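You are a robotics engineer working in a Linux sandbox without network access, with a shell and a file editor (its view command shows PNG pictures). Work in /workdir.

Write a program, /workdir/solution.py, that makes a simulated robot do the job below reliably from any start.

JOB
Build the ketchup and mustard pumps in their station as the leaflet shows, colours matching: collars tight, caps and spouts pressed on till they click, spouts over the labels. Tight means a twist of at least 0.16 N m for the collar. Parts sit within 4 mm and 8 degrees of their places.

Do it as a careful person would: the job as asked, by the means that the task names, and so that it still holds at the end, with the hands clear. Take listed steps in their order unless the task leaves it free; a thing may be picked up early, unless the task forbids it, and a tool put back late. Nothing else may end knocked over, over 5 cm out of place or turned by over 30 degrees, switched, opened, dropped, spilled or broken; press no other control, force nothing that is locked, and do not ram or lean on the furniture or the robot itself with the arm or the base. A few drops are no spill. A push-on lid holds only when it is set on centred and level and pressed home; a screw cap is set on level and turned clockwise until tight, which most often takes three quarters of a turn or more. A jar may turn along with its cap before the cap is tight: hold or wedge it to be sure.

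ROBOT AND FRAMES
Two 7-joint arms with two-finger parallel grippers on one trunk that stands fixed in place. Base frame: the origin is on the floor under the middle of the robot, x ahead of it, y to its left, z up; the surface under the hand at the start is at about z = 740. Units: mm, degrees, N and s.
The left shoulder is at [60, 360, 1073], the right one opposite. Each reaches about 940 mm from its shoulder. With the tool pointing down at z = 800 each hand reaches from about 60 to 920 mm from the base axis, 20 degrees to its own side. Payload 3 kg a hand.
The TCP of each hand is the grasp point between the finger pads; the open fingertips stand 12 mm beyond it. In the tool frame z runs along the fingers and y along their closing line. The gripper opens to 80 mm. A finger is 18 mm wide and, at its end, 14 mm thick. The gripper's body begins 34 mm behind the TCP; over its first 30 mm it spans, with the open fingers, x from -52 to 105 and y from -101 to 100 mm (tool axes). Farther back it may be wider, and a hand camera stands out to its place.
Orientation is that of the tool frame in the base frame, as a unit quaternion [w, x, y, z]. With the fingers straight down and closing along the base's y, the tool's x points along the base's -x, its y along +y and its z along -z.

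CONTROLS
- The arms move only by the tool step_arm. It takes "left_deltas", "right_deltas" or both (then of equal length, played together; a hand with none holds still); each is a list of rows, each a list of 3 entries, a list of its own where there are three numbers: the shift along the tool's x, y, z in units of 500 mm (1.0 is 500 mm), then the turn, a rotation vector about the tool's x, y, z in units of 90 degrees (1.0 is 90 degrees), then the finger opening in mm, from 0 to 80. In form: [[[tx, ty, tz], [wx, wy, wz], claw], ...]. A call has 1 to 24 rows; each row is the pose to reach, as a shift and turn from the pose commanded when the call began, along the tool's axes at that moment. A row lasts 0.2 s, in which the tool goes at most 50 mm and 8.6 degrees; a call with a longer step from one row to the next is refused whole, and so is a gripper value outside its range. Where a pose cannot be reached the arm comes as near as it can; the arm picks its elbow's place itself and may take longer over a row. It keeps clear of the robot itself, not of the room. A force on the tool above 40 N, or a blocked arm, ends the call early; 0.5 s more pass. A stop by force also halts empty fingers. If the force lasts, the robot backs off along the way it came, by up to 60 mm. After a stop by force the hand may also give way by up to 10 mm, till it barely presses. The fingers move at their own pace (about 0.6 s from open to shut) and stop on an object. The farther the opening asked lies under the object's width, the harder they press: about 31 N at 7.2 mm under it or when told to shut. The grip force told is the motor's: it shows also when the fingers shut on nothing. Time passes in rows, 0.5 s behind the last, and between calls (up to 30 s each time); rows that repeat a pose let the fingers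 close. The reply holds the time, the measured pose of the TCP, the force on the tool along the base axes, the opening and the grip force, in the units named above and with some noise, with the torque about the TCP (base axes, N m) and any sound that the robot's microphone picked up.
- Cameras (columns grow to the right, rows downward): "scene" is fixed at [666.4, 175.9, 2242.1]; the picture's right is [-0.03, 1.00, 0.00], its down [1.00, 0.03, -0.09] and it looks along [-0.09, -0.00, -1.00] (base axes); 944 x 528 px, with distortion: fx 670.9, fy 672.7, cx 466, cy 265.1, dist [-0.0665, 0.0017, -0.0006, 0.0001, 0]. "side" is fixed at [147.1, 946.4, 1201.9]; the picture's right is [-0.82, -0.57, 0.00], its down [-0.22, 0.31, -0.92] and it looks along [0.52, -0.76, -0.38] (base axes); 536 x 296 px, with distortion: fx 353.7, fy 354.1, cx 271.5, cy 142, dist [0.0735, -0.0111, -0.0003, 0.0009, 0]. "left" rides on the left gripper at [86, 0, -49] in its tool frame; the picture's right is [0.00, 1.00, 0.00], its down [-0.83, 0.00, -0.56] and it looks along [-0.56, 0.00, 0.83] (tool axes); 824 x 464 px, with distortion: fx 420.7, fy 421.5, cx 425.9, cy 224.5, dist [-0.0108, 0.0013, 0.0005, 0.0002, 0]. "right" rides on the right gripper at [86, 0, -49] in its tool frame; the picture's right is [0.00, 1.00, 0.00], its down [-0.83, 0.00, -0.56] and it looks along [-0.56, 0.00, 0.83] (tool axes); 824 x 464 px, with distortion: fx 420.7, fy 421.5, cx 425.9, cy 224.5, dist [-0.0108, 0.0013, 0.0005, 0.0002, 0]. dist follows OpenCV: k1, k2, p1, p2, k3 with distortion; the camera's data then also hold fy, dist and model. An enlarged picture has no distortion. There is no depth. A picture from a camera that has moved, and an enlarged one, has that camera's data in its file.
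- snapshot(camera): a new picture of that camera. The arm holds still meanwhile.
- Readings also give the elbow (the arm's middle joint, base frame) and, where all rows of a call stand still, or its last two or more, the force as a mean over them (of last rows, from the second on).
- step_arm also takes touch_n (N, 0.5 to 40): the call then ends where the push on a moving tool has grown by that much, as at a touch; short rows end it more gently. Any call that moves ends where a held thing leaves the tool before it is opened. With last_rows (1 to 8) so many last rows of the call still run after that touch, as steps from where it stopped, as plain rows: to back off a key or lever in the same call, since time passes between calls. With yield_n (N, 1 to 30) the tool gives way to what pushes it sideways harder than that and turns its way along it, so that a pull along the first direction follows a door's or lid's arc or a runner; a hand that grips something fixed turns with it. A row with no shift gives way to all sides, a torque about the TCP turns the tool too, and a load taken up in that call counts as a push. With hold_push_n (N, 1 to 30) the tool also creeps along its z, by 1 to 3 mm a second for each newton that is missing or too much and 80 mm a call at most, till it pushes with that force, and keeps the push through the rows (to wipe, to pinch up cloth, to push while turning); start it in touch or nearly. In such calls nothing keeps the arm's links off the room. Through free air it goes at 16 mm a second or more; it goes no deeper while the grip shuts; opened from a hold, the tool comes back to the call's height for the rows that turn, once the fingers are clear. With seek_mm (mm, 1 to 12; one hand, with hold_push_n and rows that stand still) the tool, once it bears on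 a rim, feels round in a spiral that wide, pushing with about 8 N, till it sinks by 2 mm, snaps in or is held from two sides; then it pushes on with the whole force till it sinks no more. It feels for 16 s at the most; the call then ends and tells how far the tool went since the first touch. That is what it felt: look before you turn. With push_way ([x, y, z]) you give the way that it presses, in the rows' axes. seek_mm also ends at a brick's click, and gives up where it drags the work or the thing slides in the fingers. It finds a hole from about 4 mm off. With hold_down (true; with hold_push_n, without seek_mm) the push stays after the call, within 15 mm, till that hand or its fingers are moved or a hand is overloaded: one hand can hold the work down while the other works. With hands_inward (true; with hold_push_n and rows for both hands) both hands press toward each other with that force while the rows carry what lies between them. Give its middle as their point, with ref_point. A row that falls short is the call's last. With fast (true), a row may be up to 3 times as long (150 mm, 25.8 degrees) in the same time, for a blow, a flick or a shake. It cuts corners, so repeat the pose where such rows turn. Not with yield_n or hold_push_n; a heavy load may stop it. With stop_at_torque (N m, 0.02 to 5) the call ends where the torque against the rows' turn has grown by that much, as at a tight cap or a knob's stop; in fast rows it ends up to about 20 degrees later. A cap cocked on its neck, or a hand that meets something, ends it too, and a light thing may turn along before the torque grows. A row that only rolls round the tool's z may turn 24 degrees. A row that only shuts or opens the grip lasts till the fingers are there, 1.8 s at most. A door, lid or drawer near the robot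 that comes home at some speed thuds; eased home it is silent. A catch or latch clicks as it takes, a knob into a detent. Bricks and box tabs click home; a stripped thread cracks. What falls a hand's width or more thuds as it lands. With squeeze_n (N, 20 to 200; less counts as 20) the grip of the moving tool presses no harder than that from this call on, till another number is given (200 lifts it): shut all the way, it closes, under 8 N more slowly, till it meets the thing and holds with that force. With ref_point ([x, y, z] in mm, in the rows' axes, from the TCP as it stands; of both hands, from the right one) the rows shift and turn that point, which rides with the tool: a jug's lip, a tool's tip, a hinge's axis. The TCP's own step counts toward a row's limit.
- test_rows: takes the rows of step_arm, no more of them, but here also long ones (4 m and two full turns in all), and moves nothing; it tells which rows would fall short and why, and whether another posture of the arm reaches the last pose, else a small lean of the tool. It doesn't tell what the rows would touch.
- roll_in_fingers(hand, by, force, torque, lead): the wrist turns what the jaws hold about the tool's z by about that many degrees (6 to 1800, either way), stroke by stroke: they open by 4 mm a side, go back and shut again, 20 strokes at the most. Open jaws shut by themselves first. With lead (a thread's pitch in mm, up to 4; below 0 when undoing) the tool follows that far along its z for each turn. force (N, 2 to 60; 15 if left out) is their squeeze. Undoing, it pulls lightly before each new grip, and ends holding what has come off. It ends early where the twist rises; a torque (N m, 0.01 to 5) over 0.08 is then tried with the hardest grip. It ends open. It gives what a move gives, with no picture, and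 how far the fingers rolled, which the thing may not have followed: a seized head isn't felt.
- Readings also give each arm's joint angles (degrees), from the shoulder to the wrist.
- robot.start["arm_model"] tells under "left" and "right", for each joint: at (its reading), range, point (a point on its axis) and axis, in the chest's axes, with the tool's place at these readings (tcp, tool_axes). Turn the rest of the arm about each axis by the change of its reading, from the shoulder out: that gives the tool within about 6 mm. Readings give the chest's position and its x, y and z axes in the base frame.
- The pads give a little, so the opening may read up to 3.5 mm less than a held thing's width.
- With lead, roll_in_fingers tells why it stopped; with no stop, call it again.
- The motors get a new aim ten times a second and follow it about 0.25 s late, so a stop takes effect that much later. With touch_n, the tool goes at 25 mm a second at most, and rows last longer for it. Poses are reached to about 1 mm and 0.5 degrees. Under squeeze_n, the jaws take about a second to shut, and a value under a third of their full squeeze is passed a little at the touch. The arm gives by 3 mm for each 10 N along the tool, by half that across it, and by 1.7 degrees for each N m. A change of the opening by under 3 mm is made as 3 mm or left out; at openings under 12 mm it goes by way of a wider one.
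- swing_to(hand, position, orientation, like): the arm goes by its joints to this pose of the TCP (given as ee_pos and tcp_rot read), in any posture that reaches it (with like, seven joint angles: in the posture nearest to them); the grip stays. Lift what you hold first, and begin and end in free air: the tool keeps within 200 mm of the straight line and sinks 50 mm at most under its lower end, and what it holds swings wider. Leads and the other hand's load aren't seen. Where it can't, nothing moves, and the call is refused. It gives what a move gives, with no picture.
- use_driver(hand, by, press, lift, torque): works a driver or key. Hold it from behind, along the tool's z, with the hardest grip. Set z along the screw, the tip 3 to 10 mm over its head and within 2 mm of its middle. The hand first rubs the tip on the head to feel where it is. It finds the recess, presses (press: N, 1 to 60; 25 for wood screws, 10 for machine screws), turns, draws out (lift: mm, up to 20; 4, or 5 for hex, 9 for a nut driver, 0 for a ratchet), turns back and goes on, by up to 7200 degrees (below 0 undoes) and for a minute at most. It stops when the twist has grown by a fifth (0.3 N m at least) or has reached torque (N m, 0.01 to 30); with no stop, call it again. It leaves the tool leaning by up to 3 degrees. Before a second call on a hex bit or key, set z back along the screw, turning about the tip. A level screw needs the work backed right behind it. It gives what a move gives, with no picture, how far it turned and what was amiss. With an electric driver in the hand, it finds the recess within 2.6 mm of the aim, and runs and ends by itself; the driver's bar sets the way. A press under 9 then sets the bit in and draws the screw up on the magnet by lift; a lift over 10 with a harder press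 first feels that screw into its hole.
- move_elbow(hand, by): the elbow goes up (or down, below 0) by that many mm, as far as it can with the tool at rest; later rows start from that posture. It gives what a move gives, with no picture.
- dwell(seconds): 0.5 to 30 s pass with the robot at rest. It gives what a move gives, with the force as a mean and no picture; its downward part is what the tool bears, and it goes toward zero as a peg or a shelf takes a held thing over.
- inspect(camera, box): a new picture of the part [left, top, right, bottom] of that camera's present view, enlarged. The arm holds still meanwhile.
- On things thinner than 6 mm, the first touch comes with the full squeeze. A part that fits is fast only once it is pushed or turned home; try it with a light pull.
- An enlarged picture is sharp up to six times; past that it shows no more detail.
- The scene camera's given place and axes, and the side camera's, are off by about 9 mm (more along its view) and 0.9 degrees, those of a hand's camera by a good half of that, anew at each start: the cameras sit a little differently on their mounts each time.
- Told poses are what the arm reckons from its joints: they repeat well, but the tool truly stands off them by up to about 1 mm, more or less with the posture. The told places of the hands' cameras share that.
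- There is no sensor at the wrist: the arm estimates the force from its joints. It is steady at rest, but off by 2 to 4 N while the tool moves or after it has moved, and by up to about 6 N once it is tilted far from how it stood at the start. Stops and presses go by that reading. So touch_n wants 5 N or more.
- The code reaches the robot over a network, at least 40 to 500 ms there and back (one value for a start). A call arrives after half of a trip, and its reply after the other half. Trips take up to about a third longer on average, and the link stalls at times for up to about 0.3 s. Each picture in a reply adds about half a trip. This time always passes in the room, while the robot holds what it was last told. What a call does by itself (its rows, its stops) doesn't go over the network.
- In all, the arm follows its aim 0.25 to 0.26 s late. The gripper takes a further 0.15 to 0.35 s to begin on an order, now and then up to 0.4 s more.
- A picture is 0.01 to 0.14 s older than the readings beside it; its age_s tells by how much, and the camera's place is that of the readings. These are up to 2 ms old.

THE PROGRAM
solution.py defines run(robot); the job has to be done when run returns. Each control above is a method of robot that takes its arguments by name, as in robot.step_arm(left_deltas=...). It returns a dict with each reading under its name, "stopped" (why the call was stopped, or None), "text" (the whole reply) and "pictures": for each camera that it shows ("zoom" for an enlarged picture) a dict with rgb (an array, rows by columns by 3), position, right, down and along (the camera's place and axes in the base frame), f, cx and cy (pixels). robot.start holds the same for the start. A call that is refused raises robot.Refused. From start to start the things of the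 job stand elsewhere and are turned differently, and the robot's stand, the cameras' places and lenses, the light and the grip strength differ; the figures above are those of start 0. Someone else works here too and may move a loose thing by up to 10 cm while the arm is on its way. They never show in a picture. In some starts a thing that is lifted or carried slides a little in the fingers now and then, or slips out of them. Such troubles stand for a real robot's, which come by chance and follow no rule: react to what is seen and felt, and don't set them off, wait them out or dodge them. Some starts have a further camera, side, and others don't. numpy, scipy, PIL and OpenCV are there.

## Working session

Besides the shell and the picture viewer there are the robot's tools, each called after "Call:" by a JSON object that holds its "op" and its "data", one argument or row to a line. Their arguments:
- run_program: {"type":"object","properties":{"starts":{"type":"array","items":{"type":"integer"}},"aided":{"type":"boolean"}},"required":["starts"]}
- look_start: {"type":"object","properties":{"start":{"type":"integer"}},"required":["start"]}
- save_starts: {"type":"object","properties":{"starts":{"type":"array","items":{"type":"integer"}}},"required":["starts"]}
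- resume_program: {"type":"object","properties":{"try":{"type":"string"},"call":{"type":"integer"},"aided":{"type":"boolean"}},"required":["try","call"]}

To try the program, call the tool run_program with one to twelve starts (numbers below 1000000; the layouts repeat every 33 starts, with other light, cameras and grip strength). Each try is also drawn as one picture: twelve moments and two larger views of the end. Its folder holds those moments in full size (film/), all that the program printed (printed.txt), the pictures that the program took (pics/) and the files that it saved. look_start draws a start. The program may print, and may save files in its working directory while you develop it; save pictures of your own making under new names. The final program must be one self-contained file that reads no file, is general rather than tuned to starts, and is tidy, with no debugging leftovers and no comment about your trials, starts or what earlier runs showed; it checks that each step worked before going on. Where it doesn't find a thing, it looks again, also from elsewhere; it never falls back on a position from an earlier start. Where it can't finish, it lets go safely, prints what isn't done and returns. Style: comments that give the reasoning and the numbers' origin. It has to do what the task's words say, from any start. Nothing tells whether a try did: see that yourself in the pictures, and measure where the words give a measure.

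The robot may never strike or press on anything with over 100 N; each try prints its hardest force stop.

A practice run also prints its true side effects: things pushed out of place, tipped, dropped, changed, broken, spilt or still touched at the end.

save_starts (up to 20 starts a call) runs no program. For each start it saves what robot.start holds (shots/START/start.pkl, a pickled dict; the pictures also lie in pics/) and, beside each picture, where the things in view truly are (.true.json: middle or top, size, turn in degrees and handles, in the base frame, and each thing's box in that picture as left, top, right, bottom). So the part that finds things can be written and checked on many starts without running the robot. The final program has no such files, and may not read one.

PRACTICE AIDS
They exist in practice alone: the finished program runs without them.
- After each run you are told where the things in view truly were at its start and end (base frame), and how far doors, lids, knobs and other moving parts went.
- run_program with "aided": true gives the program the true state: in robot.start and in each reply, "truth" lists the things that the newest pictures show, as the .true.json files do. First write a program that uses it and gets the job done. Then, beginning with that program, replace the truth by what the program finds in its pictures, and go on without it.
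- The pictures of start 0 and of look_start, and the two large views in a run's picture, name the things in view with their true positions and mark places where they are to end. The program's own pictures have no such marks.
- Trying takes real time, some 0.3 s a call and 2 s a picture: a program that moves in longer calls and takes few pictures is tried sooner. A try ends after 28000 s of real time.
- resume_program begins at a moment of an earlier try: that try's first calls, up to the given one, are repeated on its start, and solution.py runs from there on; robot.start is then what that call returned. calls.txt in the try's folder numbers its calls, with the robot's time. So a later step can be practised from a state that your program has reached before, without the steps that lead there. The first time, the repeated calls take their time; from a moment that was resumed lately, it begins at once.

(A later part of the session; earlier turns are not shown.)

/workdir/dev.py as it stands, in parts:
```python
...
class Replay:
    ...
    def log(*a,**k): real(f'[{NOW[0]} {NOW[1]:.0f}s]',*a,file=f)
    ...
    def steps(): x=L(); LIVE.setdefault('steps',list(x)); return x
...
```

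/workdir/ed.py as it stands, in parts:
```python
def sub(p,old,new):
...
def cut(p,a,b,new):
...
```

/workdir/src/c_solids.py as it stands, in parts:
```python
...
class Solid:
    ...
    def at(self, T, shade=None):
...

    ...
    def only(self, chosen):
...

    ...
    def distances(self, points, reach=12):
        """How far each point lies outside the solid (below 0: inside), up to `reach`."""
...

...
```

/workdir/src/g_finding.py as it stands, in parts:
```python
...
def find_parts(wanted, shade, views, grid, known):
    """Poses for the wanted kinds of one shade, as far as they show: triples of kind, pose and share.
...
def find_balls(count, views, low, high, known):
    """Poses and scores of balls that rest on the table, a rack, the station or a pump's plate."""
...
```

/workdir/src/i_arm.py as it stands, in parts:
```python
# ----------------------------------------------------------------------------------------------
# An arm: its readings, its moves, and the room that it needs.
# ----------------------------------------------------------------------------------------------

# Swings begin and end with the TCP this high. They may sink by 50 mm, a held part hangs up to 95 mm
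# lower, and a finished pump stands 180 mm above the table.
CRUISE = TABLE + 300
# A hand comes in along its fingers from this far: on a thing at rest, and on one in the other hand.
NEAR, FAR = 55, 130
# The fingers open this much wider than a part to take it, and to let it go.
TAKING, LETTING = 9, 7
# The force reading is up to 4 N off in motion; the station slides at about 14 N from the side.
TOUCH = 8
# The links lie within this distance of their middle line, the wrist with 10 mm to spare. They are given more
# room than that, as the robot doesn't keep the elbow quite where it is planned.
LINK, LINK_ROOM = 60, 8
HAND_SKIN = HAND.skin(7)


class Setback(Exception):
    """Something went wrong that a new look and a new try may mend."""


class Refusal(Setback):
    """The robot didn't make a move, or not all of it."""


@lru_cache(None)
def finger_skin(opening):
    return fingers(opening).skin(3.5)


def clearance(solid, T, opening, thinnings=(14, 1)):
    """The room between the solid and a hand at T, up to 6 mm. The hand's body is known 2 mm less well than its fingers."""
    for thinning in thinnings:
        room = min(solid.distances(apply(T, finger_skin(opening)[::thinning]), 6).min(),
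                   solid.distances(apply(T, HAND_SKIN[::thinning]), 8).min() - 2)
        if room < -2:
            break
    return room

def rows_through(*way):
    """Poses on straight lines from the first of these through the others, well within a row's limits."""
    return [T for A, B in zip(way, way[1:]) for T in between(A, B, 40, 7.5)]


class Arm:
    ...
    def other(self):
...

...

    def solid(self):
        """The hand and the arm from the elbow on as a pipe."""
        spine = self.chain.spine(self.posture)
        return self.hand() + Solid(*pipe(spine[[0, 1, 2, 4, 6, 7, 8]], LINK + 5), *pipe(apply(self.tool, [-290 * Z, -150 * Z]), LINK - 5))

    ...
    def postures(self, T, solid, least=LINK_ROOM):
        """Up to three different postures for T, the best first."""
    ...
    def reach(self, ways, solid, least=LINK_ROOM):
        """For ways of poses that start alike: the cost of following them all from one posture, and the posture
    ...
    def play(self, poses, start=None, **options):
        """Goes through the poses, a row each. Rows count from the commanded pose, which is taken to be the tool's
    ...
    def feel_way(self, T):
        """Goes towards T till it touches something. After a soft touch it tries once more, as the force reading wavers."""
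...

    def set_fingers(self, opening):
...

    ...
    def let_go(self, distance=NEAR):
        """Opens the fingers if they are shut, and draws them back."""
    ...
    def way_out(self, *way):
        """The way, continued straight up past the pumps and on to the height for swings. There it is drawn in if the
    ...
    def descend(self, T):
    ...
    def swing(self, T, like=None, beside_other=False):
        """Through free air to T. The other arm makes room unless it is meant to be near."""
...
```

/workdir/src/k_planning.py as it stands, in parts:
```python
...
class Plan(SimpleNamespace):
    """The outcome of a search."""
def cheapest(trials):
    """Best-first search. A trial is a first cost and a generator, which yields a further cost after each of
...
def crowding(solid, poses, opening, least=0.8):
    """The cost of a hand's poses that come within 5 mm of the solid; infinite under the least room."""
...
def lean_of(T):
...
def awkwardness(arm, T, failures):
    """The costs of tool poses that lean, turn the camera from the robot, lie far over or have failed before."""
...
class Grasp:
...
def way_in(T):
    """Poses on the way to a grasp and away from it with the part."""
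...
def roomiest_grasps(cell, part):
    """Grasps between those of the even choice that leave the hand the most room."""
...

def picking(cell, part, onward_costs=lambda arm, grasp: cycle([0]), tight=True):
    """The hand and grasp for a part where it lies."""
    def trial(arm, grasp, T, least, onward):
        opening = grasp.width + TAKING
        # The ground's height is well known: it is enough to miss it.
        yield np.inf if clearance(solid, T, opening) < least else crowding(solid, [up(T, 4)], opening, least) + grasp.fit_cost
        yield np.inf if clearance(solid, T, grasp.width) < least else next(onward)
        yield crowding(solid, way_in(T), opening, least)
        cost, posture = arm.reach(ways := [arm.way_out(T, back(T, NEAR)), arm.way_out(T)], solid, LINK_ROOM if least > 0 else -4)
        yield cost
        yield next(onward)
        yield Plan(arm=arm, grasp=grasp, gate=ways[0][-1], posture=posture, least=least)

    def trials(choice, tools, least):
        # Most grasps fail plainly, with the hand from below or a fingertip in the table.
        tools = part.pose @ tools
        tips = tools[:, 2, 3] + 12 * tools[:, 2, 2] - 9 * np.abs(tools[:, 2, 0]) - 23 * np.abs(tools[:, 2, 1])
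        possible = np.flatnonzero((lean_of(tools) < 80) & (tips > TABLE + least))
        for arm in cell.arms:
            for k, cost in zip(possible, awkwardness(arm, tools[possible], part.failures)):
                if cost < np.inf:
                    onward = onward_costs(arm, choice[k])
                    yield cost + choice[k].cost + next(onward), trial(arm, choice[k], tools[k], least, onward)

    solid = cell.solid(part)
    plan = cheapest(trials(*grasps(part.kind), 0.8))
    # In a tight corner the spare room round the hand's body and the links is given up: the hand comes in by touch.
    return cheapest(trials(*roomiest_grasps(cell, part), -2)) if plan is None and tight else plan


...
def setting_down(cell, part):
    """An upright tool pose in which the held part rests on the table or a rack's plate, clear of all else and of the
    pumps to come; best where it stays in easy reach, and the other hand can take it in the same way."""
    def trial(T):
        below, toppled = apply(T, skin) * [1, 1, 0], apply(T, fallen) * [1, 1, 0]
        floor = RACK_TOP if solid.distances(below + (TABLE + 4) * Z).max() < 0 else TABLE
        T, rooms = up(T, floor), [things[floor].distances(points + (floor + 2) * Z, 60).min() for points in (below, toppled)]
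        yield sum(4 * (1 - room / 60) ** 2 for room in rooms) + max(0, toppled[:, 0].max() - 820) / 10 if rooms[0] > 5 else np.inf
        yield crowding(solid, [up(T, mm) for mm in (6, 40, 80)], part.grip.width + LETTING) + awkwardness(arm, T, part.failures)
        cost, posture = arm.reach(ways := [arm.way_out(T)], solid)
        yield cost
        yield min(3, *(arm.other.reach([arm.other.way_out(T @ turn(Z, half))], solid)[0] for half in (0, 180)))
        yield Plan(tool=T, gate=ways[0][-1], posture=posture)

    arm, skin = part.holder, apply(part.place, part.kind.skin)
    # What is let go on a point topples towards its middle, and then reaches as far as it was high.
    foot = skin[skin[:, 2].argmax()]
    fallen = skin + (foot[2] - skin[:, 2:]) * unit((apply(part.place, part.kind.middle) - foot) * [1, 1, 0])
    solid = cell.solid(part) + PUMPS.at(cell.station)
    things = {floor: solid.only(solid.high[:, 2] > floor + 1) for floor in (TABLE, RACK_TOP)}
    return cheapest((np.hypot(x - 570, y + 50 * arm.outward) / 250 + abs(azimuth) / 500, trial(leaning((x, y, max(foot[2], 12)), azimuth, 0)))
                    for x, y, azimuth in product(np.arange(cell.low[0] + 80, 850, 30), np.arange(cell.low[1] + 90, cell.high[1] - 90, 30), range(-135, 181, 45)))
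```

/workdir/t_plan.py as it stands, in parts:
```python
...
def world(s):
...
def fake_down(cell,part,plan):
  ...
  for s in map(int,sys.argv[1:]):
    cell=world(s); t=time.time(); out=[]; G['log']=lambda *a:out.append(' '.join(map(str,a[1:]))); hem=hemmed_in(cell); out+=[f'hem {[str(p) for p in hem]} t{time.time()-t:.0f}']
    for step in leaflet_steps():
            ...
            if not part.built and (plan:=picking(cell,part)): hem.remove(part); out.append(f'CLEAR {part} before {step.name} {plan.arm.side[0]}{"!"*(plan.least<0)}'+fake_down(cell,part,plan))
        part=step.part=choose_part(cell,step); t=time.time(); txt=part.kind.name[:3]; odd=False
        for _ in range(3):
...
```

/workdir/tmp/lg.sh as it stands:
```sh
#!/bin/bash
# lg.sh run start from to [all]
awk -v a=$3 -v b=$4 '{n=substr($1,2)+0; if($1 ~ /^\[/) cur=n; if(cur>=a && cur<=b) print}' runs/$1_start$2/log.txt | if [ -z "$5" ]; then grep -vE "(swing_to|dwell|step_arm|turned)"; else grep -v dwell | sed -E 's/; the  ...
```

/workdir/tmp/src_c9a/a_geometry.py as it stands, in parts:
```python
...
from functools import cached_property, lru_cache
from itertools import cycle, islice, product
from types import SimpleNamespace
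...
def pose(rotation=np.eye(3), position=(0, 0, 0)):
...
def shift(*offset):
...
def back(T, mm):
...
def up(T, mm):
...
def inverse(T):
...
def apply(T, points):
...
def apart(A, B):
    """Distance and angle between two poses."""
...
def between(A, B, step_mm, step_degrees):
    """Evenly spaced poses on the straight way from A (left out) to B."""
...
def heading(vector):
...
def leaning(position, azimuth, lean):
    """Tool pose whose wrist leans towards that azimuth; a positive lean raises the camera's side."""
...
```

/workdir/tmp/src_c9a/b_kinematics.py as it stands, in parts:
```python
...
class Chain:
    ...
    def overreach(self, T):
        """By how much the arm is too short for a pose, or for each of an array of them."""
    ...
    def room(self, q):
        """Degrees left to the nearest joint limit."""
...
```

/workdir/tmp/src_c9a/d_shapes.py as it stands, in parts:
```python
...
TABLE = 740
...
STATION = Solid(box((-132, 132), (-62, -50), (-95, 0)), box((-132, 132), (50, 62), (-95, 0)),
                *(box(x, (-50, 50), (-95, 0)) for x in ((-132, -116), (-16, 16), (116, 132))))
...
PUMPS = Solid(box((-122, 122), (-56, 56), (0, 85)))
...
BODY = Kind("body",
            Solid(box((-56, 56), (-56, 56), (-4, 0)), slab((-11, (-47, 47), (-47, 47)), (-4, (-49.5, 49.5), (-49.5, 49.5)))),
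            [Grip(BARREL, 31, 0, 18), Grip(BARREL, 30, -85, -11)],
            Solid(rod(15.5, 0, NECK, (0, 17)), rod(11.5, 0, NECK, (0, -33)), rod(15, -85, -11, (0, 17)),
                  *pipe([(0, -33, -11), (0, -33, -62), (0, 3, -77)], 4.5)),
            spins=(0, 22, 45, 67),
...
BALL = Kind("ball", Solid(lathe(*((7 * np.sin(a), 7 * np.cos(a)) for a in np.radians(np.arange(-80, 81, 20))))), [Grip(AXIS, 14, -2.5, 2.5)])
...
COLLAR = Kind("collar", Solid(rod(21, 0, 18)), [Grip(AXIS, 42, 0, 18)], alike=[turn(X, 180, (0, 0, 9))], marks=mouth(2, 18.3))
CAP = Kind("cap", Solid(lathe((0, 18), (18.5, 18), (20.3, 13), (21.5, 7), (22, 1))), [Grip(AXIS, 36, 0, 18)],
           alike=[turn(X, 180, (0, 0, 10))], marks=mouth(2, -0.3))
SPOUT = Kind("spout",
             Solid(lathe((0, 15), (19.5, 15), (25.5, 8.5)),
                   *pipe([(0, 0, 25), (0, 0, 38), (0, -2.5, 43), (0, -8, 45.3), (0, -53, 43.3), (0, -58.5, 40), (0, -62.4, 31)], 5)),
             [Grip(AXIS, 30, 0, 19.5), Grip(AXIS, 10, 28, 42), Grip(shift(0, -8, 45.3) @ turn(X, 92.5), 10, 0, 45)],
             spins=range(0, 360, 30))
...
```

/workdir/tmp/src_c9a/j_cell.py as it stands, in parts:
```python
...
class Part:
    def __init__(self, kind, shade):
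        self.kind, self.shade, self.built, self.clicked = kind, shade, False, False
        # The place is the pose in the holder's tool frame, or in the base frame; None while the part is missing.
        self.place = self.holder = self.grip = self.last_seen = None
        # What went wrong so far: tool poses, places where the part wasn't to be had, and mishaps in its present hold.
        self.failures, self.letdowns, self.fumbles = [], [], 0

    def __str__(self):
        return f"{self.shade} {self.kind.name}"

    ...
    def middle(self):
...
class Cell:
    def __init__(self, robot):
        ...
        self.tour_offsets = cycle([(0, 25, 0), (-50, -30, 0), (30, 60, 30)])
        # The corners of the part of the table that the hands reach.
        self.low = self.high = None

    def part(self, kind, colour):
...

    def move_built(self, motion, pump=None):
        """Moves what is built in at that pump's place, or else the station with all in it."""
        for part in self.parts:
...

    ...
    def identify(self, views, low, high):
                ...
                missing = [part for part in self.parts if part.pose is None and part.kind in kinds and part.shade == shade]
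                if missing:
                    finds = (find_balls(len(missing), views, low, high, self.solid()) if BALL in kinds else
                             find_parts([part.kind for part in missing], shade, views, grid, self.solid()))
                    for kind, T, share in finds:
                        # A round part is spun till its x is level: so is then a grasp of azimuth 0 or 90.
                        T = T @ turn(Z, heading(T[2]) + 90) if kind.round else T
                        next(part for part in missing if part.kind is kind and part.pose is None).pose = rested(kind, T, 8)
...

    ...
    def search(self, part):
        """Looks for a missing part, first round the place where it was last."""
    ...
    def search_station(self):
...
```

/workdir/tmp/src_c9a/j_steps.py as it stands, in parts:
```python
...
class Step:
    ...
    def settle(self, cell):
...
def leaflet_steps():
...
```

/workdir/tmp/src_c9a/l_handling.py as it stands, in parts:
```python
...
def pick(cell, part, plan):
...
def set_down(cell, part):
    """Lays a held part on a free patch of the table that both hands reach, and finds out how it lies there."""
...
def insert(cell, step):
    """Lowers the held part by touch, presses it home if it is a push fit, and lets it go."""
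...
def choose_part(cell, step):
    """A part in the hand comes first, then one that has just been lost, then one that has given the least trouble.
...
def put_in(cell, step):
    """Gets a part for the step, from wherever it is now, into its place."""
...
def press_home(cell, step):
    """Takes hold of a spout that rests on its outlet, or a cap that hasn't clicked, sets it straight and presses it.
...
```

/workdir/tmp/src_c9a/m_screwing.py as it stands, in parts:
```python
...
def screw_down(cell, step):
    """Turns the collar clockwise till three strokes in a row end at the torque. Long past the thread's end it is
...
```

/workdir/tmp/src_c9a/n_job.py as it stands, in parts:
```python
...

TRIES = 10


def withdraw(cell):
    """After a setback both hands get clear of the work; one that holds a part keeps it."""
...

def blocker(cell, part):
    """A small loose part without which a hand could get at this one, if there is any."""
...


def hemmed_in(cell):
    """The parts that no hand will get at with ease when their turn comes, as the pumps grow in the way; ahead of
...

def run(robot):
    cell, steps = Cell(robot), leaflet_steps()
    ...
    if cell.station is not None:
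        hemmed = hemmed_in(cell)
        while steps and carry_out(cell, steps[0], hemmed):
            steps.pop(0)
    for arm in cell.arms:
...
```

```bash
cd /workdir; cat > tmp/a8.py <<'E'
import sys; sys.path.insert(0,'.')
from t_plan import *
def who(solid,pts):
    d=(solid.planes[...,:3]@pts.T+solid.planes[...,3:]).max(1); k,j=np.unravel_index(d.argmin(),d.shape); return solid.low[k].round(),solid.high[k].round(),round(d.min(),1),j
cell=world(24); part=min((p for p in cell.parts if p.pose is not None),key=lambda p:np.linalg.norm(p.middle[:2]-(877,-111)))
for p in cell.parts:
    if p.kind in (BODY,SPOUT): p.place=None
solid=cell.solid(part); a=cell.arms[1]
for seed in (0,1):
  part.letdowns=[0*Z]*seed; gs,Ts=roomiest_grasps(cell,part); print(len(gs))
  for g in gs[:4]:
    T=part.pose@g.tool; q=a.chain.postures(T); j=who(solid,apply(T,HAND_SKIN))
    print(round(heading(T[:3,0])),round(lean_of(T)),inverse(g.tool)[:3,3],'cl',round(clearance(solid,T,23),1),round(clearance(solid,T,14),1),'over',round(float(a.chain.overreach(T)),1),len(q),g.fit_cost,crowding(solid,way_in(T),23,-2),a.reach([a.way_out(T,back(T,NEAR)),a.way_out(T)],solid,-4)[0],j[:3],HAND_SKIN[j[3]],who(solid,apply(T,finger_skin(23)))[2])
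E
python tmp/a8.py
```

```text
60
-5 29 [-4.  -0.   7.9] cl -3.5 -3.5 over -12.4 15 0.01699088467735184 inf 0.8412584234662225 (array([ 715., -145.,  748.]), array([ 827., -140.,  837.]), np.float64(-1.5)) [ -21.3   36.7 -100. ] 1.0
-5 29 [-4.8 -0.   7.8] cl -3.5 -3.5 over -10.2 15 0.017875851781202816 inf 0.6769612618838222 (array([ 715., -145.,  748.]), array([ 827., -140.,  837.]), np.float64(-1.5)) [ -21.3   36.7 -100. ] 1.3
-5 29 [-4.2  0.   7.8] cl -3.5 -3.5 over -12.1 15 0.018700921626966124 inf 0.8196927184135189 (array([ 715., -145.,  748.]), array([ 827., -140.,  837.]), np.float64(-1.5)) [ -21.3   36.7 -100. ] 1.0
-5 29 [-4.5  0.   7.9] cl -3.5 -3.5 over -11.1 15 0.01744026517627122 inf 0.6986854234325363 (array([ 715., -145.,  748.]), array([ 827., -140.,  837.]), np.float64(-1.5)) [ -21.3   36.7 -100. ] 1.2
60
-179 23 [4.4 0.  7.9] cl -3.1 -3.1 over -2.2 11 0.014523543468726603 3.0577809380173986 0.319805575939602 (array([ 715., -145.,  748.]), array([ 827., -140.,  837.]), np.float64(-1.1)) [  31.1  -31.1 -100. ] 1.4
-179 23 [4.  0.  7.9] cl -3.2 -3.2 over -2.5 11 0.014765448066340166 3.0721409233085977 0.303962712566637 (array([ 715., -145.,  748.]), array([ 827., -140.,  837.]), np.float64(-1.2)) [  31.1  -31.1 -100. ] 1.3
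-179 23 [ 4.9 -0.   7.9] cl -3.2 -3.2 over -2.5 11 0.014513040517838423 3.076100471514122 0.31869268760891367 (array([ 715., -145.,  748.]), array([ 827., -140.,  837.]), np.float64(-1.2)) [  31.1  -31.1 -100. ] 1.7
-179 23 [4. 0. 8.] cl -3.2 -3.2 over -2.6 11 0.015255081675740679 3.08805303233935 0.29009812424565595 (array([ 715., -145.,  748.]), array([ 827., -140.,  837.]), np.float64(-1.2)) [  31.1  -31.1 -100. ] 1.3
```

```bash
cd /workdir; python - <<'E'
from ed import *
cut('j_cell.py','    def solid(self','    def move_built','''    def without_station(self, *without):
        return sum((part.kind.solid.at(part.pose, part.shade) for part in self.parts if part.pose is not None and part not in without), self.room)

    def solid(self, *without):
        """All that is known, but for the given parts."""
        return self.without_station(*without) + (Solid() if self.station is None else STATION.at(self.station))

''')
sub('j_cell.py','''        # The corners of the part of the table that the hands reach.
        self.low = self.high = None
''','''        # The corners of the part of the table that the hands reach, and the room that is kept free for the station.
        self.low, self.high, self.reserved = None, None, Solid()
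''')
sub('j_cell.py','''                if missing:
                    finds = (find_balls(len(missing), views, low, high, self.solid()) if BALL in kinds else
                             find_parts([part.kind for part in missing], shade, views, grid, self.solid()))
''','''                if missing:
                    # The foot of a spring that was overlooked may have passed for a ball.
                    balls = [part for part in self.parts if part.kind is BALL]
                    finds = (find_balls(len(missing), views, low, high, self.solid()) if BALL in kinds else
                             find_parts([part.kind for part in missing], shade, views, grid, self.solid(*balls)))
''')
sub('k_planning.py','''def picking(cell, part, onward_costs=lambda arm, grasp: cycle([0]), tight=True):
    """The hand and grasp for a part where it lies."""''','''def picking(cell, part, onward_costs=lambda arm, grasp: cycle([0]), among=None):
    """The hand and grasp for a part where it lies. Among other surroundings than the present ones, only an easy grasp counts."""''')
sub('k_planning.py','''    solid = cell.solid(part)
    plan = cheapest(''','''    solid = among or cell.solid(part)
    plan = cheapest(''')
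sub('k_planning.py','''the hand comes in by touch.
    return cheapest(trials(*roomiest_grasps(cell, part), -2)) if plan is None and tight else plan''','''the hand comes in by touch,
    # and may stop 1.5 mm short.
    return plan if plan or among else cheapest(trials(*roomiest_grasps(cell, part), -3.5))''')
sub('k_planning.py','solid = cell.solid(part) + PUMPS.at(cell.station)','solid = cell.solid(part) + PUMPS.at(cell.station) + cell.reserved')
sub('n_job.py','TRIES = 10\n','TRIES = 10\n')
cut('n_job.py','def blocker(','def run(robot)','''def persevere(cell, name, action, *arguments):
    """Takes an action up again after each setback. Tells whether it is done."""
    for _ in range(TRIES):
        try:
            if cell.station_in_doubt:
                cell.search_station()
            action(cell, *arguments)
            return True
        except Setback as setback:
            print(f"{name}: {setback}")
            withdraw(cell)
    return False


def carry_out(cell, step, hemmed):
    clear_away(cell, hemmed, step.part)
    put_in(cell, step)
    if step.kind is COLLAR:
        screw_down(cell, step)
    elif step.kind in (CAP, SPOUT):
        press_home(cell, step)


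''')
sub('n_job.py','''        hemmed = hemmed_in(cell)
        while steps and carry_out(cell, steps[0], hemmed):
''','''        hemmed, detour = clearing_plan(cell)
        if detour:
            persevere(cell, "making room", clear_behind_station, hemmed, detour)
        while steps and persevere(cell, steps[0].name, carry_out, steps[0], hemmed):
''')
open('src/m_tidying.py','w').write('''# ----------------------------------------------------------------------------------------------
# Making room. A part that lies in a tight corner is laid on a free patch before the pumps grow in the way.
# ----------------------------------------------------------------------------------------------

# The wall between the station's wells is this thick.
PARTITION = 32


def costs_in_turn(cell):
    """For each small part, the cost of an easy grasp when its turn has come."""
    places, costs = [part.place for part in cell.parts], {}
    for step in leaflet_steps():
        step.part = choose_part(cell, step)
        if step.kind is not BODY and step.part.pose is not None:
            plan = picking(cell, step.part, among=cell.solid(step.part))
            costs[step.part] = plan.cost if plan else np.inf
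        step.settle(cell)
    for part, place in zip(cell.parts, places):
        part.place, part.built = place, False
    return costs


def blockers(cell, part):
    """The nearest small loose part without which a hand could get at this one, if there is any."""
    loose = [other for other in cell.parts if other is not part and other.kind is not BODY and other.pose is not None]
    loose.sort(key=lambda other: np.linalg.norm(other.middle - part.middle))
    return list(islice((other for other in loose[:3] if picking(cell, part, among=cell.solid(part, other))), 1))


def station_detour(cell, stuck, hemmed):
    """A place a little nearer to the robot where the station no longer blocks the stuck parts, and the parts in its way."""
    def trial(T):
        swept = np.vstack([apply(P, skin) for P in between(home, T, 10, 10)])
        yield 0 if furniture.distances(swept).min() > least else np.inf
        in_way = [part for part in cell.parts if part.pose is not None and part.kind.solid.at(part.pose).distances(swept).min() < 8]
        yield sum(5 if part.kind is BODY else 1 for part in in_way)
        for part in behind:
            plan = picking(cell, part, among=cell.without_station(*hemmed, *in_way) + STATION.at(T))
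            yield plan.cost if plan else 10
        yield Plan(home=home, aside=T, behind=behind, in_way=in_way)

    behind = [part for part in stuck if picking(cell, part, among=cell.without_station(*hemmed))]
    home, skin, furniture = cell.station, STATION.skin(10), cell.room.only(cell.room.high[:, 2] > TABLE)
    # The station may stand close by a rack to begin with.
    least = min(4, furniture.distances(apply(home, skin)).min() - 0.5)
    shifts = product((-30, -50, -70), range(-60, 61, 20)) if behind else []
    return cheapest((np.hypot(x, y) / 60, trial(shift(x, y, 0) @ home)) for x, y in shifts)


def clearing_plan(cell):
    """The parts to be laid elsewhere, in their order and each with the tries that it gets, and the station's detour if it needs one."""
    hemmed, stuck = [], []
    for part, later in costs_in_turn(cell).items():
        if later > 3:
            plan = picking(cell, part)
            log("hemmed", part, part.middle, round(later, 1), plan and round(plan.cost, 1))
            if plan is None:
                first = blockers(cell, part)
                hemmed, stuck = [*first, *hemmed, part], stuck + [part] * (not first)
            elif later > plan.cost + 1:
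                hemmed.append(part)
    detour = station_detour(cell, stuck, hemmed)
    if detour:
        log("detour", detour.aside[:3, 3] - detour.home[:3, 3], round(detour.cost, 1), *detour.in_way)
        hemmed, cell.reserved = detour.in_way + hemmed, STATION.at(detour.home) + STATION.at(detour.aside)
    return dict.fromkeys(hemmed, 3), detour


def clear_away(cell, hemmed, *spared):
    """Lays the hemmed-in parts on free patches, as far as they can be got at. What a setback has left of that, in
    a hand or astray, comes first."""
    for part in cell.parts:
        if part.holder and part not in spared:
            hemmed[part] = 0
            set_down(cell, part)
        elif part.pose is None and part.last_seen is not None and part not in spared:
            cell.search(part)
    for part, tries in hemmed.items():
        if tries and part not in spared and not part.built and part.pose is not None and (plan := picking(cell, part)):
            hemmed[part] -= 1
            pick(cell, part, plan)
            hemmed[part] = 0
            set_down(cell, part)


def move_station(cell, goal):
    """Carries the empty station there by its partition, just clear of the table, and finds it again."""
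    def trial(arm, T):
        yield awkwardness(arm, T, []) + crowding(solid, [T, *way_in(T)], opening)
        cost, posture = arm.reach(ways := [arm.way_out(T), [T, motion @ T]], solid)
        yield cost
        yield Plan(arm=arm, tool=T, gate=ways[0][-1], posture=posture)

    if apart(cell.station, goal)[0] < 3:
        return
    solid, motion, opening = cell.solid(), goal @ inverse(cell.station), PARTITION + 2 * TAKING
    plan = cheapest((0, trial(arm, cell.station @ leaning((0, 0, -10), azimuth, lean)))
                    for arm, azimuth, lean in product(cell.arms, (90, -90), (0, 10, -10)))
    if plan is None:
        raise Setback("no hand gets at the station")
    arm, T, cell.station_in_doubt = plan.arm, plan.tool, True
    arm.swing(plan.gate, plan.posture)
    arm.opening = opening
    arm.descend(up(T, 30))
    arm.feel_way(T)
    arm.set_fingers(0)
    if abs(arm.gap - PARTITION + 1) > 3:
        raise Setback("the fingers got no hold of the station")
    # The arm gives by 3 mm for each 10 N that it bears.
    arm.play([P for A, B in pairwise([T, up(T, 10), up(motion @ T, 10), motion @ T]) for P in between(A, B, 5, 5)])
    arm.let_go()
    cell.station = goal
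    cell.search_station()
    if apart(cell.station, goal)[0] > 4:
        raise Setback("the station isn't where it should be")


def clear_behind_station(cell, hemmed, detour):
    """Moves the station aside, lays the parts that it blocked elsewhere, and puts it back."""
    clear_away(cell, hemmed, *detour.behind)
    if any(hemmed[part] for part in detour.behind):
        move_station(cell, detour.aside)
        clear_away(cell, hemmed)
    move_station(cell, detour.home)
''')
sub('a_geometry.py','import cycle, islice, product','import cycle, islice, pairwise, product')
sub('b_kinematics.py','for A, B in zip(way, way[1:])','for A, B in pairwise(way)')
sub('i_arm.py','for A, B in zip(way, way[1:])','for A, B in pairwise(way)')
s=open('t_plan.py').read()
s=s.replace("hem=hemmed_in(cell); out+=[f'hem {[str(p) for p in hem]} t{time.time()-t:.0f}']","""hem,det=clearing_plan(cell); hem=list(hem); out+=[f'hem {[str(p) for p in hem]} t{time.time()-t:.0f}']
    for st in (det.home,det.aside) if det else ():
        cell.station=st
        for part in list(hem):
            if (st is det.aside or part not in det.behind) and (plan:=picking(cell,part)): hem.remove(part); out.append(f'CLEAR {part} {"aside" if st is det.aside else "first"} {plan.arm.side[0]}{"!"*(plan.least<0)}'+fake_down(cell,part,plan))
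        cell.station=det.home""").replace("for st in (det","for sp in (det").replace("cell.station=st\n","cell.station=sp\n").replace("st is det.aside","sp is det.aside")
open('t_plan.py','w').write(s)
E
python --version; sed -n 1,27p dev.py; sed -n 43,120p dev.py; python t_plan.py 20 24 > tmp/o1 2>&1 & python t_plan.py 29 28; wait; cat tmp/o1
```

```text
Python 3.13.15
"""Development only: records every call with its reply, and replays such a record."""
import pickle,sys,cv2,time,traceback,numpy as np,os
def pack(r):
    r=dict(r)
    if 'pictures' in r: r['pictures']={k:dict(p,rgb=cv2.imencode('.png',p['rgb'],[cv2.IMWRITE_PNG_COMPRESSION,1])[1]) for k,p in r['pictures'].items()}
    return r
def unpack(r):
    r=dict(r)
    if 'pictures' in r: r['pictures']={k:dict(p,rgb=cv2.imdecode(p['rgb'],1)) for k,p in r['pictures'].items()}
    return r
NOW=[0,0.0]
import fcntl,ctypes
HELD=[]; LIBC=ctypes.CDLL('libc.so.6')
def lock():
    # at most three programs compute at a time, which bounds the memory
    while not HELD:
        for k in range(3):
            f=open(f'/tmp/devlock{k}','w')
            try: fcntl.flock(f,fcntl.LOCK_EX|fcntl.LOCK_NB); HELD.append(f); return
            except OSError: f.close()
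        import select; select.select([],[],[],0.05)
def unlock():
    LIBC.malloc_trim(0)
    while HELD: HELD.pop().close()
TRUTH=[]; LIVE={}
NAMES={'body':'pump body','ball':'valve ball','cap':'plunger cap'}
CEN={'body':(0,0,-33.5),'ball':(0,0,0),'spring':(0,0,0),'plunger':(0,0,37.5),'collar':(0,0,9),'cap':(0,0,11),'spout':(0,-25.5,25.5)}
                with open('states.pkl','ab') as f: pickle.dump((NOW[0],S),f)
            try:
                unlock()
                try: r=getattr(s.robot,name)(**kw)
                finally: lock()
            except s.Refused as e:
                pickle.dump((name,kw,str(e)),s.f); s.f.flush(); NOW[0]+=1; print('refused',name,e,file=open('log.txt','a')); raise
            if r.get('truth'): TRUTH[:]=r['truth']
            if name=='step_arm': r.pop('pictures',None)
            pickle.dump((name,kw,pack(r)),s.f); s.f.flush(); NOW[0]+=1; NOW[1]=r.get('time',NOW[1]); return r
        return call
def records(folder):
    out=[]
    with open(folder+'/rec.pkl','rb') as f:
        while True:
            try: out.append(pickle.load(f))
            except (EOFError,pickle.UnpicklingError): return out
class End(BaseException): pass
class Replay:
    class Refused(Exception): pass
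    def __init__(s,folder,upto=10**9): s.rec=records(folder); s.start=unpack(s.rec[0][2]); s.k=0; s.upto=upto; NOW[:]=0,0.0
    def __getattr__(s,name):
        def call(**kw):
            s.k+=1
            if s.k>=min(len(s.rec),s.upto): raise End('end of record')
            n,k,r=s.rec[s.k]; NOW[0]=s.k
            if n!=name: raise End(f'diverged at {s.k}: {name} instead of {n}')
            if isinstance(r,str): raise s.Refused(r)
            NOW[1]=r.get('time',NOW[1]); return unpack(r)
        return call
def run(main,robot,g):
    f=open('log.txt','a',buffering=1); real=print; t0=time.time(); cv2.setNumThreads(1)
    def log(*a,**k): real(f'[{NOW[0]} {NOW[1]:.0f}s]',*a,file=f)
    said=[]
    def both(*a,**k):
        log('PRINT',*a); real(*a); said.append(str(a))
        if sum('nowhere' in x for x in said)>=2 or NOW[1]>2300: raise End('cut short in dev')
    np.set_printoptions(precision=1,suppress=True,linewidth=170); g['log']=log; g['truth']=truth; g["print"]=both
    C,L=g['Cell'],g['leaflet_steps']
    def steps(): x=L(); LIVE.setdefault('steps',list(x)); return x
    g['Cell']=lambda r:LIVE.setdefault('cell',C(r)); g['leaflet_steps']=steps
    try: main(Recorder(robot))
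    except End as e: real(e)
    except BaseException: log(traceback.format_exc()); raise
    finally:
        unlock(); import resource; log('real %.0f s, cpu %.0f s, rss %d MB'%(time.time()-t0,time.process_time(),resource.getrusage(0).ru_maxrss/1024))
def state(c,steps):
    P=c.parts
    return dict(reading={k:v for k,v in c.reading.items() if k not in('pictures','truth','text')},room=c.room.pieces,shades=list(c.room.shades),station=c.station,low=c.low,high=c.high,
      arms=[(a.camera,a.offsets,a.opening) for a in c.arms],parts=[(p.place,None if p.holder is None else c.arms.index(p.holder),0 if p.grip is None else -1-p.kind.grips.index(p.grip),p.built,p.clicked) for p in P],
      steps=[(None if t.part is None else P.index(t.part),t.turned) for t in steps])
def states(folder):
    """state after call k (as it was when call k+1 began)"""
    out={}; room=None
    with open(folder+'/states.pkl','rb') as f:
        while True:
            try: k,S=pickle.load(f)
            except (EOFError,pickle.UnpicklingError): return out
            room=S['room']=S['room'] or room; out[k]=S
def restore(g,robot,S=None):
    """cell and steps from a state; without one, from the tmp/state*.pkl that is nearest to robot.start"""
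    import glob
    from types import SimpleNamespace
    if S is None:
        def off(S): return sum(np.abs(np.subtract(S['reading'][k],robot.start[k])).sum() for k in('left_ee_pos','right_ee_pos','time'))
        S=min((pickle.load(open(p,'rb')) for p in glob.glob('/workdir/tmp/state*.pkl')),key=off)
    cell=g['Cell'](SimpleNamespace(start=S['start'])); cell.reading=S['reading'] if robot is None or 'left_ee_pos' not in robot.start else robot.start
    if robot is not None: cell.robot=robot
    cell.room=g['Solid'](*S['room'],shades=S['shades']); cell.station,cell.low,cell.high=S['station'],S['low'],S['high']
    for a,v in zip(cell.arms,S['arms']): a.camera,a.offsets,a.opening=v
    for p,(place,h,w,p.built,p.clicked) in zip(cell.parts,S['parts']): p.place,p.holder,p.grip=place,None if h is None else cell.arms[h],None if w==0 else p.kind.grips[-1-w] if w<0 else [q for q in p.kind.grips if q.width==w][-1]
    steps=g['leaflet_steps']()
    for t,(k,t.turned) in zip(steps,S['steps']): t.part=None if k is None else cell.parts[k]
    return cell,steps
def state_at(folder,k):
    with open(folder+'/rec.pkl','rb') as f: start=pickle.load(f)[2]
    return dict(states(folder)[k],start={n:v for n,v in start.items() if n!='pictures'})
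29 steel ball [ 839.6 -183.3  747. ] inf 1.6 | steel ball [842.4 -28.5 747. ] inf None | steel ball [ 811.5 -125.2  747. ] inf 9.2 | [-50.   0.   0.] 4.4 red collar yellow cap | hem ['red collar', 'yellow cap', 'steel ball', 'steel ball', 'steel ball'] t46 | CLEAR red collar first r>down[ 572. -604.]c5.7 | CLEAR yellow cap first r>down[ 632. -394.]c6.1 | CLEAR steel ball first r!>down[572. 236.]c4.2 | CLEAR steel ball first r!>down[572.  86.]c4.7 | CLEAR steel ball aside r>down[602. 206.]c4.8
20 yellow collar [864.2 -54.7 749. ] inf 1.2 | steel ball [807.9 -67.4 747. ] inf None | [-30.   0.   0.] 2.4 steel ball | hem ['steel ball', 'yellow collar', 'steel ball'] t37 | CLEAR steel ball first l>down[ 604. -168.]c3.9 | CLEAR yellow collar first r!>down[ 574. -528.]c5.3 | CLEAR steel ball aside r>down[ 694. -498.]c5.4
24 steel ball [ 877.1 -111.1  747. ] inf 12.4 | red cap [933.9 473.7 751. ] inf None | yellow spout [763.  -99.8 764.7] inf 3.0 | hem ['steel ball', 'red cap', 'yellow spout'] t83 | CLEAR steel ball before red pump's body r!>down[ 572. -146.]c0.8 | CLEAR yellow spout before red pump's body l!>down[ 662. -116.]c5.2 | CLEAR red cap before yellow pump's body l!>down[ 602. -206.]c4.7 | col l15>15 c1.1 screw l40 l40 | spo r5>H>0 c7.6 press l0 [ 0.  0. 21.]Traceback (most recent call last):
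  File "/workdir/t_plan.py", line 30, in <module>
    P=planner_for(cell,step); plan=picking(cell,part,P.onward_costs)
                                   ~~~~~~~^^^^^^^^^^^^^^^^^^^^^^^^^^
  File "/workdir/src/k_planning.py", line 143, in picking
    plan = cheapest(trials(*grasps(part.kind), 0.8))
  File "/workdir/src/k_planning.py", line 17, in cheapest
    heap = [(cost, k, cost, trial) for k, (cost, trial) in enumerate(trials) if cost < np.inf]
                                                           ~~~~~~~~~^^^^^^^^
  File "/workdir/src/k_planning.py", line 133, in trials
    tools = part.pose @ tools
            ~~~~~~~~~~^~~~~~~
ValueError: matmul: Input operand 0 does not have enough dimensions (has 0, gufunc core with signature (n?,k),(k,m?)->(n?,m?) requires 1)
```

```bash
cd /workdir; python - <<'E'
from ed import *
sub('j_cell.py','''        self.failures, self.letdowns, self.fumbles = [], [], 0
''','''        self.failures, self.letdowns, self.fumbles = [], [], 0
        # The tries that are left for getting it out of a tight corner.
        self.to_clear = 0
''')
cut('m_tidying.py','def station_detour(','def move_station(','''def station_detour(cell, stuck, hemmed):
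    """If the station blocks a stuck part: a place a little nearer to the robot where it doesn't, the parts that
    can then be had with ease, and the parts in its way."""
    def easy_cost(part, station, without):
        plan = picking(cell, part, among=cell.without_station(*without) + station)
        return plan.cost if plan else 10

    def trial(T):
        swept = np.vstack([apply(P, skin) for P in between(home, T, 10, 10)])
        yield 0 if furniture.distances(swept).min() > least else np.inf
        in_way = [part for part in cell.parts if part.pose is not None and part.kind.solid.at(part.pose).distances(swept).min() < 8]
        yield sum(5 if part.kind is BODY else 1 for part in in_way)
        yield from (easy_cost(part, STATION.at(T), hemmed + in_way) for part in behind)
        yield Plan(home=home, aside=T, behind=behind, in_way=in_way)

    home, skin, furniture = cell.station, STATION.skin(10), cell.room.only(cell.room.high[:, 2] > TABLE)
    behind = [part for part in hemmed if stuck and easy_cost(part, Solid(), hemmed) < 10 == easy_cost(part, STATION.at(home), hemmed)]
    # The station may stand close by a rack to begin with.
    least = min(4, furniture.distances(apply(home, skin)).min() - 0.5)
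    shifts = product((-30, -50, -70), range(-60, 61, 20)) if set(behind) & set(stuck) else []
    return cheapest((np.hypot(x, y) / 60, trial(shift(x, y, 0) @ home)) for x, y in shifts)


def clearing_plan(cell):
    """The parts to be laid elsewhere, in their order, and the station's detour if it needs one. A part is stuck if
    the hand would brush something on its way to it."""
    hemmed, stuck = [], []
    for part, later in costs_in_turn(cell).items():
        if later > 3:
            now = plan.cost if (plan := picking(cell, part)) else np.inf
            log("hemmed", part, part.middle, round(later, 1), round(now, 1))
            if now > 7:
                first = blockers(cell, part)
                hemmed, stuck = [*first, *hemmed, part], stuck + [part] * (not first)
            elif later > now + 1:
                hemmed.append(part)
    if detour := station_detour(cell, stuck, hemmed):
        log("detour", detour.aside[:3, 3] - detour.home[:3, 3], round(detour.cost, 1), *detour.in_way)
        hemmed, cell.reserved = detour.in_way + hemmed, STATION.at(detour.home) + STATION.at(detour.aside)
    for part in hemmed:
        part.to_clear = 3
    return hemmed, detour


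def clear_away(cell, hemmed, in_work=None):
    """Lays the hemmed-in parts on free patches, as far as they can be got at. What a setback has left of that, in
    a hand or astray, comes first."""
    for part in cell.parts:
        if part is not in_work and part.holder:
            set_down(cell, part)
        elif part is not in_work and part.pose is None and part.last_seen is not None:
            cell.search(part)
    for part in hemmed:
        if part.to_clear and part is not in_work and not part.built and part.pose is not None and (plan := picking(cell, part)):
            part.to_clear -= 1
            pick(cell, part, plan)
            part.to_clear = 0
            set_down(cell, part)


''')
cut('m_tidying.py','    clear_away(cell, hemmed, *detour.behind)','    move_station(cell, detour.home)','''    if any(part.to_clear for part in detour.behind):
        clear_away(cell, detour.in_way)
        move_station(cell, detour.aside)
    # The parts may block each other.
    clear_away(cell, 2 * detour.behind)
''')
sub('m_tidying.py','def clear_behind_station(cell, hemmed, detour):','def clear_behind_station(cell, detour):')
sub('n_job.py','clear_behind_station, hemmed, detour)','clear_behind_station, detour)')
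s=open('t_plan.py').read()
s=s.replace("if (sp is det.aside or part not in det.behind) and","if part in (det.behind if sp is det.aside else det.in_way) and").replace("hem=list(hem);","hem=list(dict.fromkeys(hem));")
s=s.replace("        part=step.part=choose_part(cell,step);","        if choose_part(cell,step).pose is None: out.append('MISSING'); step.part=choose_part(cell,step); step.settle(cell); continue\n        part=step.part=choose_part(cell,step);")
open('t_plan.py','w').write(s)
E
python t_plan.py 20 24 0 1 2 3 4 5 6 7 8 9 10 11 12  > tmp/o1 2>&1 & python t_plan.py 29 28 13 14 15 16 17 18 19 21 22 23 25 26 27 > tmp/o2 2>&1; wait; cat tmp/o1 tmp/o2
```

```text
Still running in the background as job /tmp/bash_jobs.1000/04c7422d614e (pid 10558).
```

```bash
cd /workdir; sed -E 's/ +/ /g' /tmp/bash_jobs.1000/04c7422d614e/stdout | cut -c1-520; W=190 tmp/lg.sh 032 22 555 612 all | cut -c1-190 | grep -v swing_to
```

```text
20 yellow collar [864.2 -54.7 749. ] inf 1.2 | steel ball [807.9 -67.4 747. ] inf inf | [-50. 0. 0.] 3.8 steel ball | hem ['steel ball', 'yellow collar', 'steel ball'] t34 | CLEAR steel ball first l>down[ 604. -168.]c3.9 | CLEAR yellow collar aside r>down[ 574. -528.]c5.3 | CLEAR steel ball aside r>down[ 664. -498.]c5.4
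24 steel ball [ 877.1 -111.1 747. ] inf 12.4 | red cap [933.9 473.7 751. ] inf inf | yellow spout [763. -99.8 764.7] inf 3.0 | hem ['steel ball', 'red cap', 'yellow spout'] t114 | CLEAR steel ball before red pump's body r!>down[ 572. -146.]c0.8 | CLEAR yellow spout before red pump's body l!>down[ 662. -116.]c5.2 | CLEAR red cap before yellow pump's body l!>down[ 602. -206.]c4.7 | col l15>15 c1.1 screw l40 l40 | spo r5>H>0 c7.6 press l0 [ 0. 0. 21.]
0 hem [] t6 | cap r15>down[ 554. -144.]c1.0 l0>0 c0.5 | spo l9>down[524. 186.]c1.5 r24>H>0 c6.9 t29 press l0 [ 0. 0. 21.]
1 hem [] t2 | bod l3>H>15 c6.5 | spr l32>75 c3.7
2 hem [] t1 | bod r16>down[572. -16.]c3.1 l26>0 c0.8 t17 | bal l12>0 c2.5 | spr l46>45 c2.6 | bal r36>down[572. 14.]c0.3 l0>0 c0.9 | spo l9>down[572. -16.]c0.3 r15>H>0 c6.8 t15 press l0 [ 0. 0. 21.]
3 hem [] t1 | spo l33>down[572. -76.]c3.7 r15>H>15 c6.6 press l0 [ 0. 0. 21.]
4 hem [] t3 | bod r56>15 c2.6 | cap l15>15 c2.6
5 steel ball [537.3 98.6 747. ] 3.3 3.3 | hem [] t3 | bal r42>0 c3.3 | plu l9>H>0 c6.7
6 steel ball [649.5 575.7 747. ] inf 2.2 | hem ['steel ball'] t14 | CLEAR steel ball before red pump's body l!>down[ 584. -146.]c1.4
7 steel spring [806.2 13. 776.2] inf 0.9 | hem ['steel spring'] t3 | CLEAR steel spring before red pump's body l>down[522. 32.]c1.7 | bod r31>H>0 c7.1
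8 steel ball [752.7 410.1 755. ] inf 3.2 | yellow collar [861.7 99.6 749.4] inf 0.7 | hem ['steel ball', 'yellow collar'] t16 | CLEAR steel ball before red pump's body l!>down[ 572. -140.]c0.8 | CLEAR yellow collar before red pump's body l>down[ 632. -140.]c2.2 | bod l15>75 c5.4 | spo l8>down[ 572. -170.]c2.0 r23>H>0 c6.3 t22 press l0 [ 0. 0. 21.]
9 red spout [761.5 210.4 757. ] inf 6.8 | hem ['red spout'] t66 | CLEAR red spout before red pump's body l!>down[ 552. -228.]c3.9 | bod r26>H>0 c6.6
10 hem [] t2
11 hem [] t1 | plu l8>H>0 c6.7 | col r0>0 c1.3 screw l40 l45
12 steel spring [818.8 -4.5 775. ] inf 1.2 | hem ['steel spring'] t3 | CLEAR steel spring before red pump's body r>down[526. 130.]c2.5 | bod l15>H>15 c6.5
29 steel ball [ 839.6 -183.3 747. ] inf 1.6 | steel ball [842.4 -28.5 747. ] inf inf | steel ball [ 811.5 -125.2 747. ] inf 9.2 | [-50. 0. 0.] 6.2 red collar yellow cap | hem ['red collar', 'yellow cap', 'steel ball', 'steel ball', 'steel ball'] t43 | CLEAR red collar first r>down[ 572. -604.]c5.7 | CLEAR yellow cap first r>down[ 632. -394.]c6.1 | CLEAR steel ball aside r>down[572. 236.]c4.2 | CLEAR steel ball aside r>down[602. 206.]c3.9 | CLEAR steel ball aside r>down[572. 86.]c4.6
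28 hem [] t4 | MISSING | col l15>15 c1.1 screw l40 l40
13 hem [] t2 | plu r9>H>0 c6.3
14 steel spring [872.1 168.9 775. ] inf 0.5 | red cap [782.6 295.9 758.8] inf 1.2 | hem ['steel spring', 'red cap'] t3 | CLEAR steel spring before red pump's body l>down[572. -16.]c0.9 | CLEAR red cap before red pump's body l>down[ 602. -196.]c2.0 | spo l6>down[572. 14.]c0.5 r6>H>0 c6.3 t22 press l0 [ 0. 0. 21.] | spo r27>H>0 c7.5 press l0 [ 0. 0. 21.]
15 steel ball [860.6 95. 747. ] inf inf | hem ['steel spring', 'steel ball'] t9 | CLEAR steel spring before red pump's body l>down[ 526. -238.]c2.2 | CLEAR steel ball before red pump's body l>down[526. 212.]c3.1
16 hem [] t4 | plu l15>H>0 c6.6
17 hem [] t4
18 hem [] t3 | bod r45>45 c2.7
19 steel spring [810.6 -27.4 775. ] inf 1.2 | hem ['steel spring'] t2 | CLEAR steel spring before red pump's body r>down[664. 112.]c3.2
21 hem [] t1 | col l35>45 c3.2 screw r80 l45 | spo r8>down[574. 78.]c0.5 l7>H>0 c6.2 t17 press r0 [ 0. 0. 21.]
22 hem [] t2
23 hem [] t1 | bod r13>60 c4.4 | col r0>0 c1.3 screw r40 l45 | col r16>15 c1.1 screw r40 l45 | spo l8>H>15 c6.1 press r15 [-0. -3.4 43.7]
25 steel ball [753.5 96.7 747. ] inf 1.2 | hem ['steel ball'] t5 | CLEAR steel ball before red pump's body l>down[524. 0.]c0.8 | spo l15>H>0 c7.0 press l0 [ 0. 0. 21.]
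26 hem [] t2
27 steel ball [569.3 82.1 747. ] inf 1.5 | hem ['steel ball'] t4 | CLEAR steel ball before red pump's body l>down[ 524. -264.]c2.1 | bod r4>H>30 c6.6 t15 | spo l15>H>15 c7.1 press l0 [ 0. 0. 21.]
[555 1101s] confirm yellow spout [ 661.3 -472.4  759.9] 0.84 moved [-0.4  0.6  0.2] ERR [ 380.2 -337.   146.6] tilt 108/0 yaw 14/-90.0
[556 1105s] right [ 667.6 -466.3  756.9] F [ 0.  -1.3 -1.1] M [  1.  -8. -12.] gap 39.8 
[557 1106s] right [ 667.8 -466.4  757.8] F [ 0.2 -1.9  0.4] M [ 14.  -6. -17.] gap 28.8 
[557 1106s] HANDOVER yellow spout rel 0 [ 0.   0.  24.5]
[558 1112s] left [ 683.    78.8 1039.8] F [-0.3 -0.2 -0.4] M [ 4. 18. -1.] gap 36.8 
[560 1119s] right [ 666.5 -465.6 1039.5] F [-0.4 -1.6 -1.7] M [  4.  -5. -14.] gap 28.7 
[563 1128s] left [ 621.    54.4 1082.7] F [ 2.6 -0.3  1.1] M [ 25.  40. -32.] gap 39.8 
[567 1130s] held yellow spout 0.18 change [ 3.1 -0.1 10.8] [-0.1  9.2 -0.5] before ERR [-102.1   57.8 -169.8] tilt 52/0 yaw -67/-90.0 after ERR [ -99.1   57.8 -156.8] tilt 62/0 yaw -61/-90.0
[568 1133s] left [ 622.4   21.7 1055.2] F [2.5 0.5 1.2] M [ 52.  37. -30.] gap 40.0 STOP 2 (left hand): touch
[569 1135s] left [ 621.3   17.4 1052.8] F [ 2.8  1.2 -0.3] M [ 10.  20. -26.] gap 40.0 STOP 1 (left hand): touch
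[569 1135s] PRINT yellow pump's spout: the left hand got no hold of the yellow spout
[570 1136s] left [ 621.5   80.1 1102.3] F [ 1.2 -0.5  1.1] M [42.  7. -1.] gap 39.8 
[570 1136s] HANDOVER yellow spout rel 0 [ 0.   0.  24.5]
[574 1153s] left [ 622.    54.2 1083.4] F [3.8 0.8 0.8] M [ 11.  48. -41.] gap 39.8 
[578 1155s] held yellow spout 0.17 change [ 4.7 -0.  12.7] [ 0.1 13.5 -0.1] before ERR [-102.7   57.  -169.9] tilt 52/0 yaw -67/-90.0 after ERR [ -98.3   57.  -153.8] tilt 66/0 yaw -57/-90.0
[579 1158s] left [ 621.4   19.  1054.2] F [1.9 0.7 1.2] M [ 17.  12. -10.] gap 39.8 STOP 2 (left hand): touch
[580 1160s] left [ 621.4   15.7 1053. ] F [2.5 2.  0.5] M [  7.  26. -40.] gap 39.8 STOP 1 (left hand): touch
[580 1160s] PRINT yellow pump's spout: the left hand got no hold of the yellow spout
[581 1161s] left [ 620.8   79.  1100.8] F [2.  0.4 1.8] M [ 34.  29. -17.] gap 39.8 
[581 1161s] SETDOWN yellow spout [576.   40.  757.2] 1.5
[584 1177s] right [579.5  39.6 789. ] F [ 1.7 -6.3 15.8] M [ 5. -2. -7.] gap 28.8 
[585 1178s] right [578.2  39.8 786.9] F [ 2.8 -7.8 22. ] M [ 29. -14. -26.] gap 29.0 
[586 1179s] right [578.8  39.7 786.5] F [-1.  -3.   2.9] M [  7. -26. -19.] gap 29.0 STOP 1 (right hand): touch
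[587 1181s] right [578.7  39.8 786.4] F [-1.1 -1.4  0.6] M [  4. -18. -17.] gap 38.0 
[588 1182s] right [577.4  39.5 841.3] F [ 0.1 -1.8 -0.9] M [ 24. -12. -14.] gap 38.0 
[589 1184s] right [ 578.6   39.1 1039.4] F [-0.1 -1.  -0.1] M [  7.  -4. -13.] gap 38.0 
[608 1210s] found yellow spout [596.5  35.8 762.1] [-90.4  17.3 -39.1] 0.8 ERR [ -75.6  -14.7 -118.1] tilt 113/0 yaw -12/-90.0
[608 1210s] PRINT yellow pump's spout: the yellow spout has to be taken anew
[608 1210s] PICK yellow spout left cost 7.5 lean 23 rel 90 [-7.5  0.  -3. ] 30 0.8
[610 1225s] left [575.6  39.1 821.5] F [ 0.9 -0.3  0.4] M [10. 17.  4.] gap 39.8 
[612 1226s] confirm yellow spout [595.8  35.6 762.2] 0.74 moved [-0.7  0.5 -0.1] ERR [-113.1   28.7   80.6] tilt 113/0 yaw -12/-90.0
```

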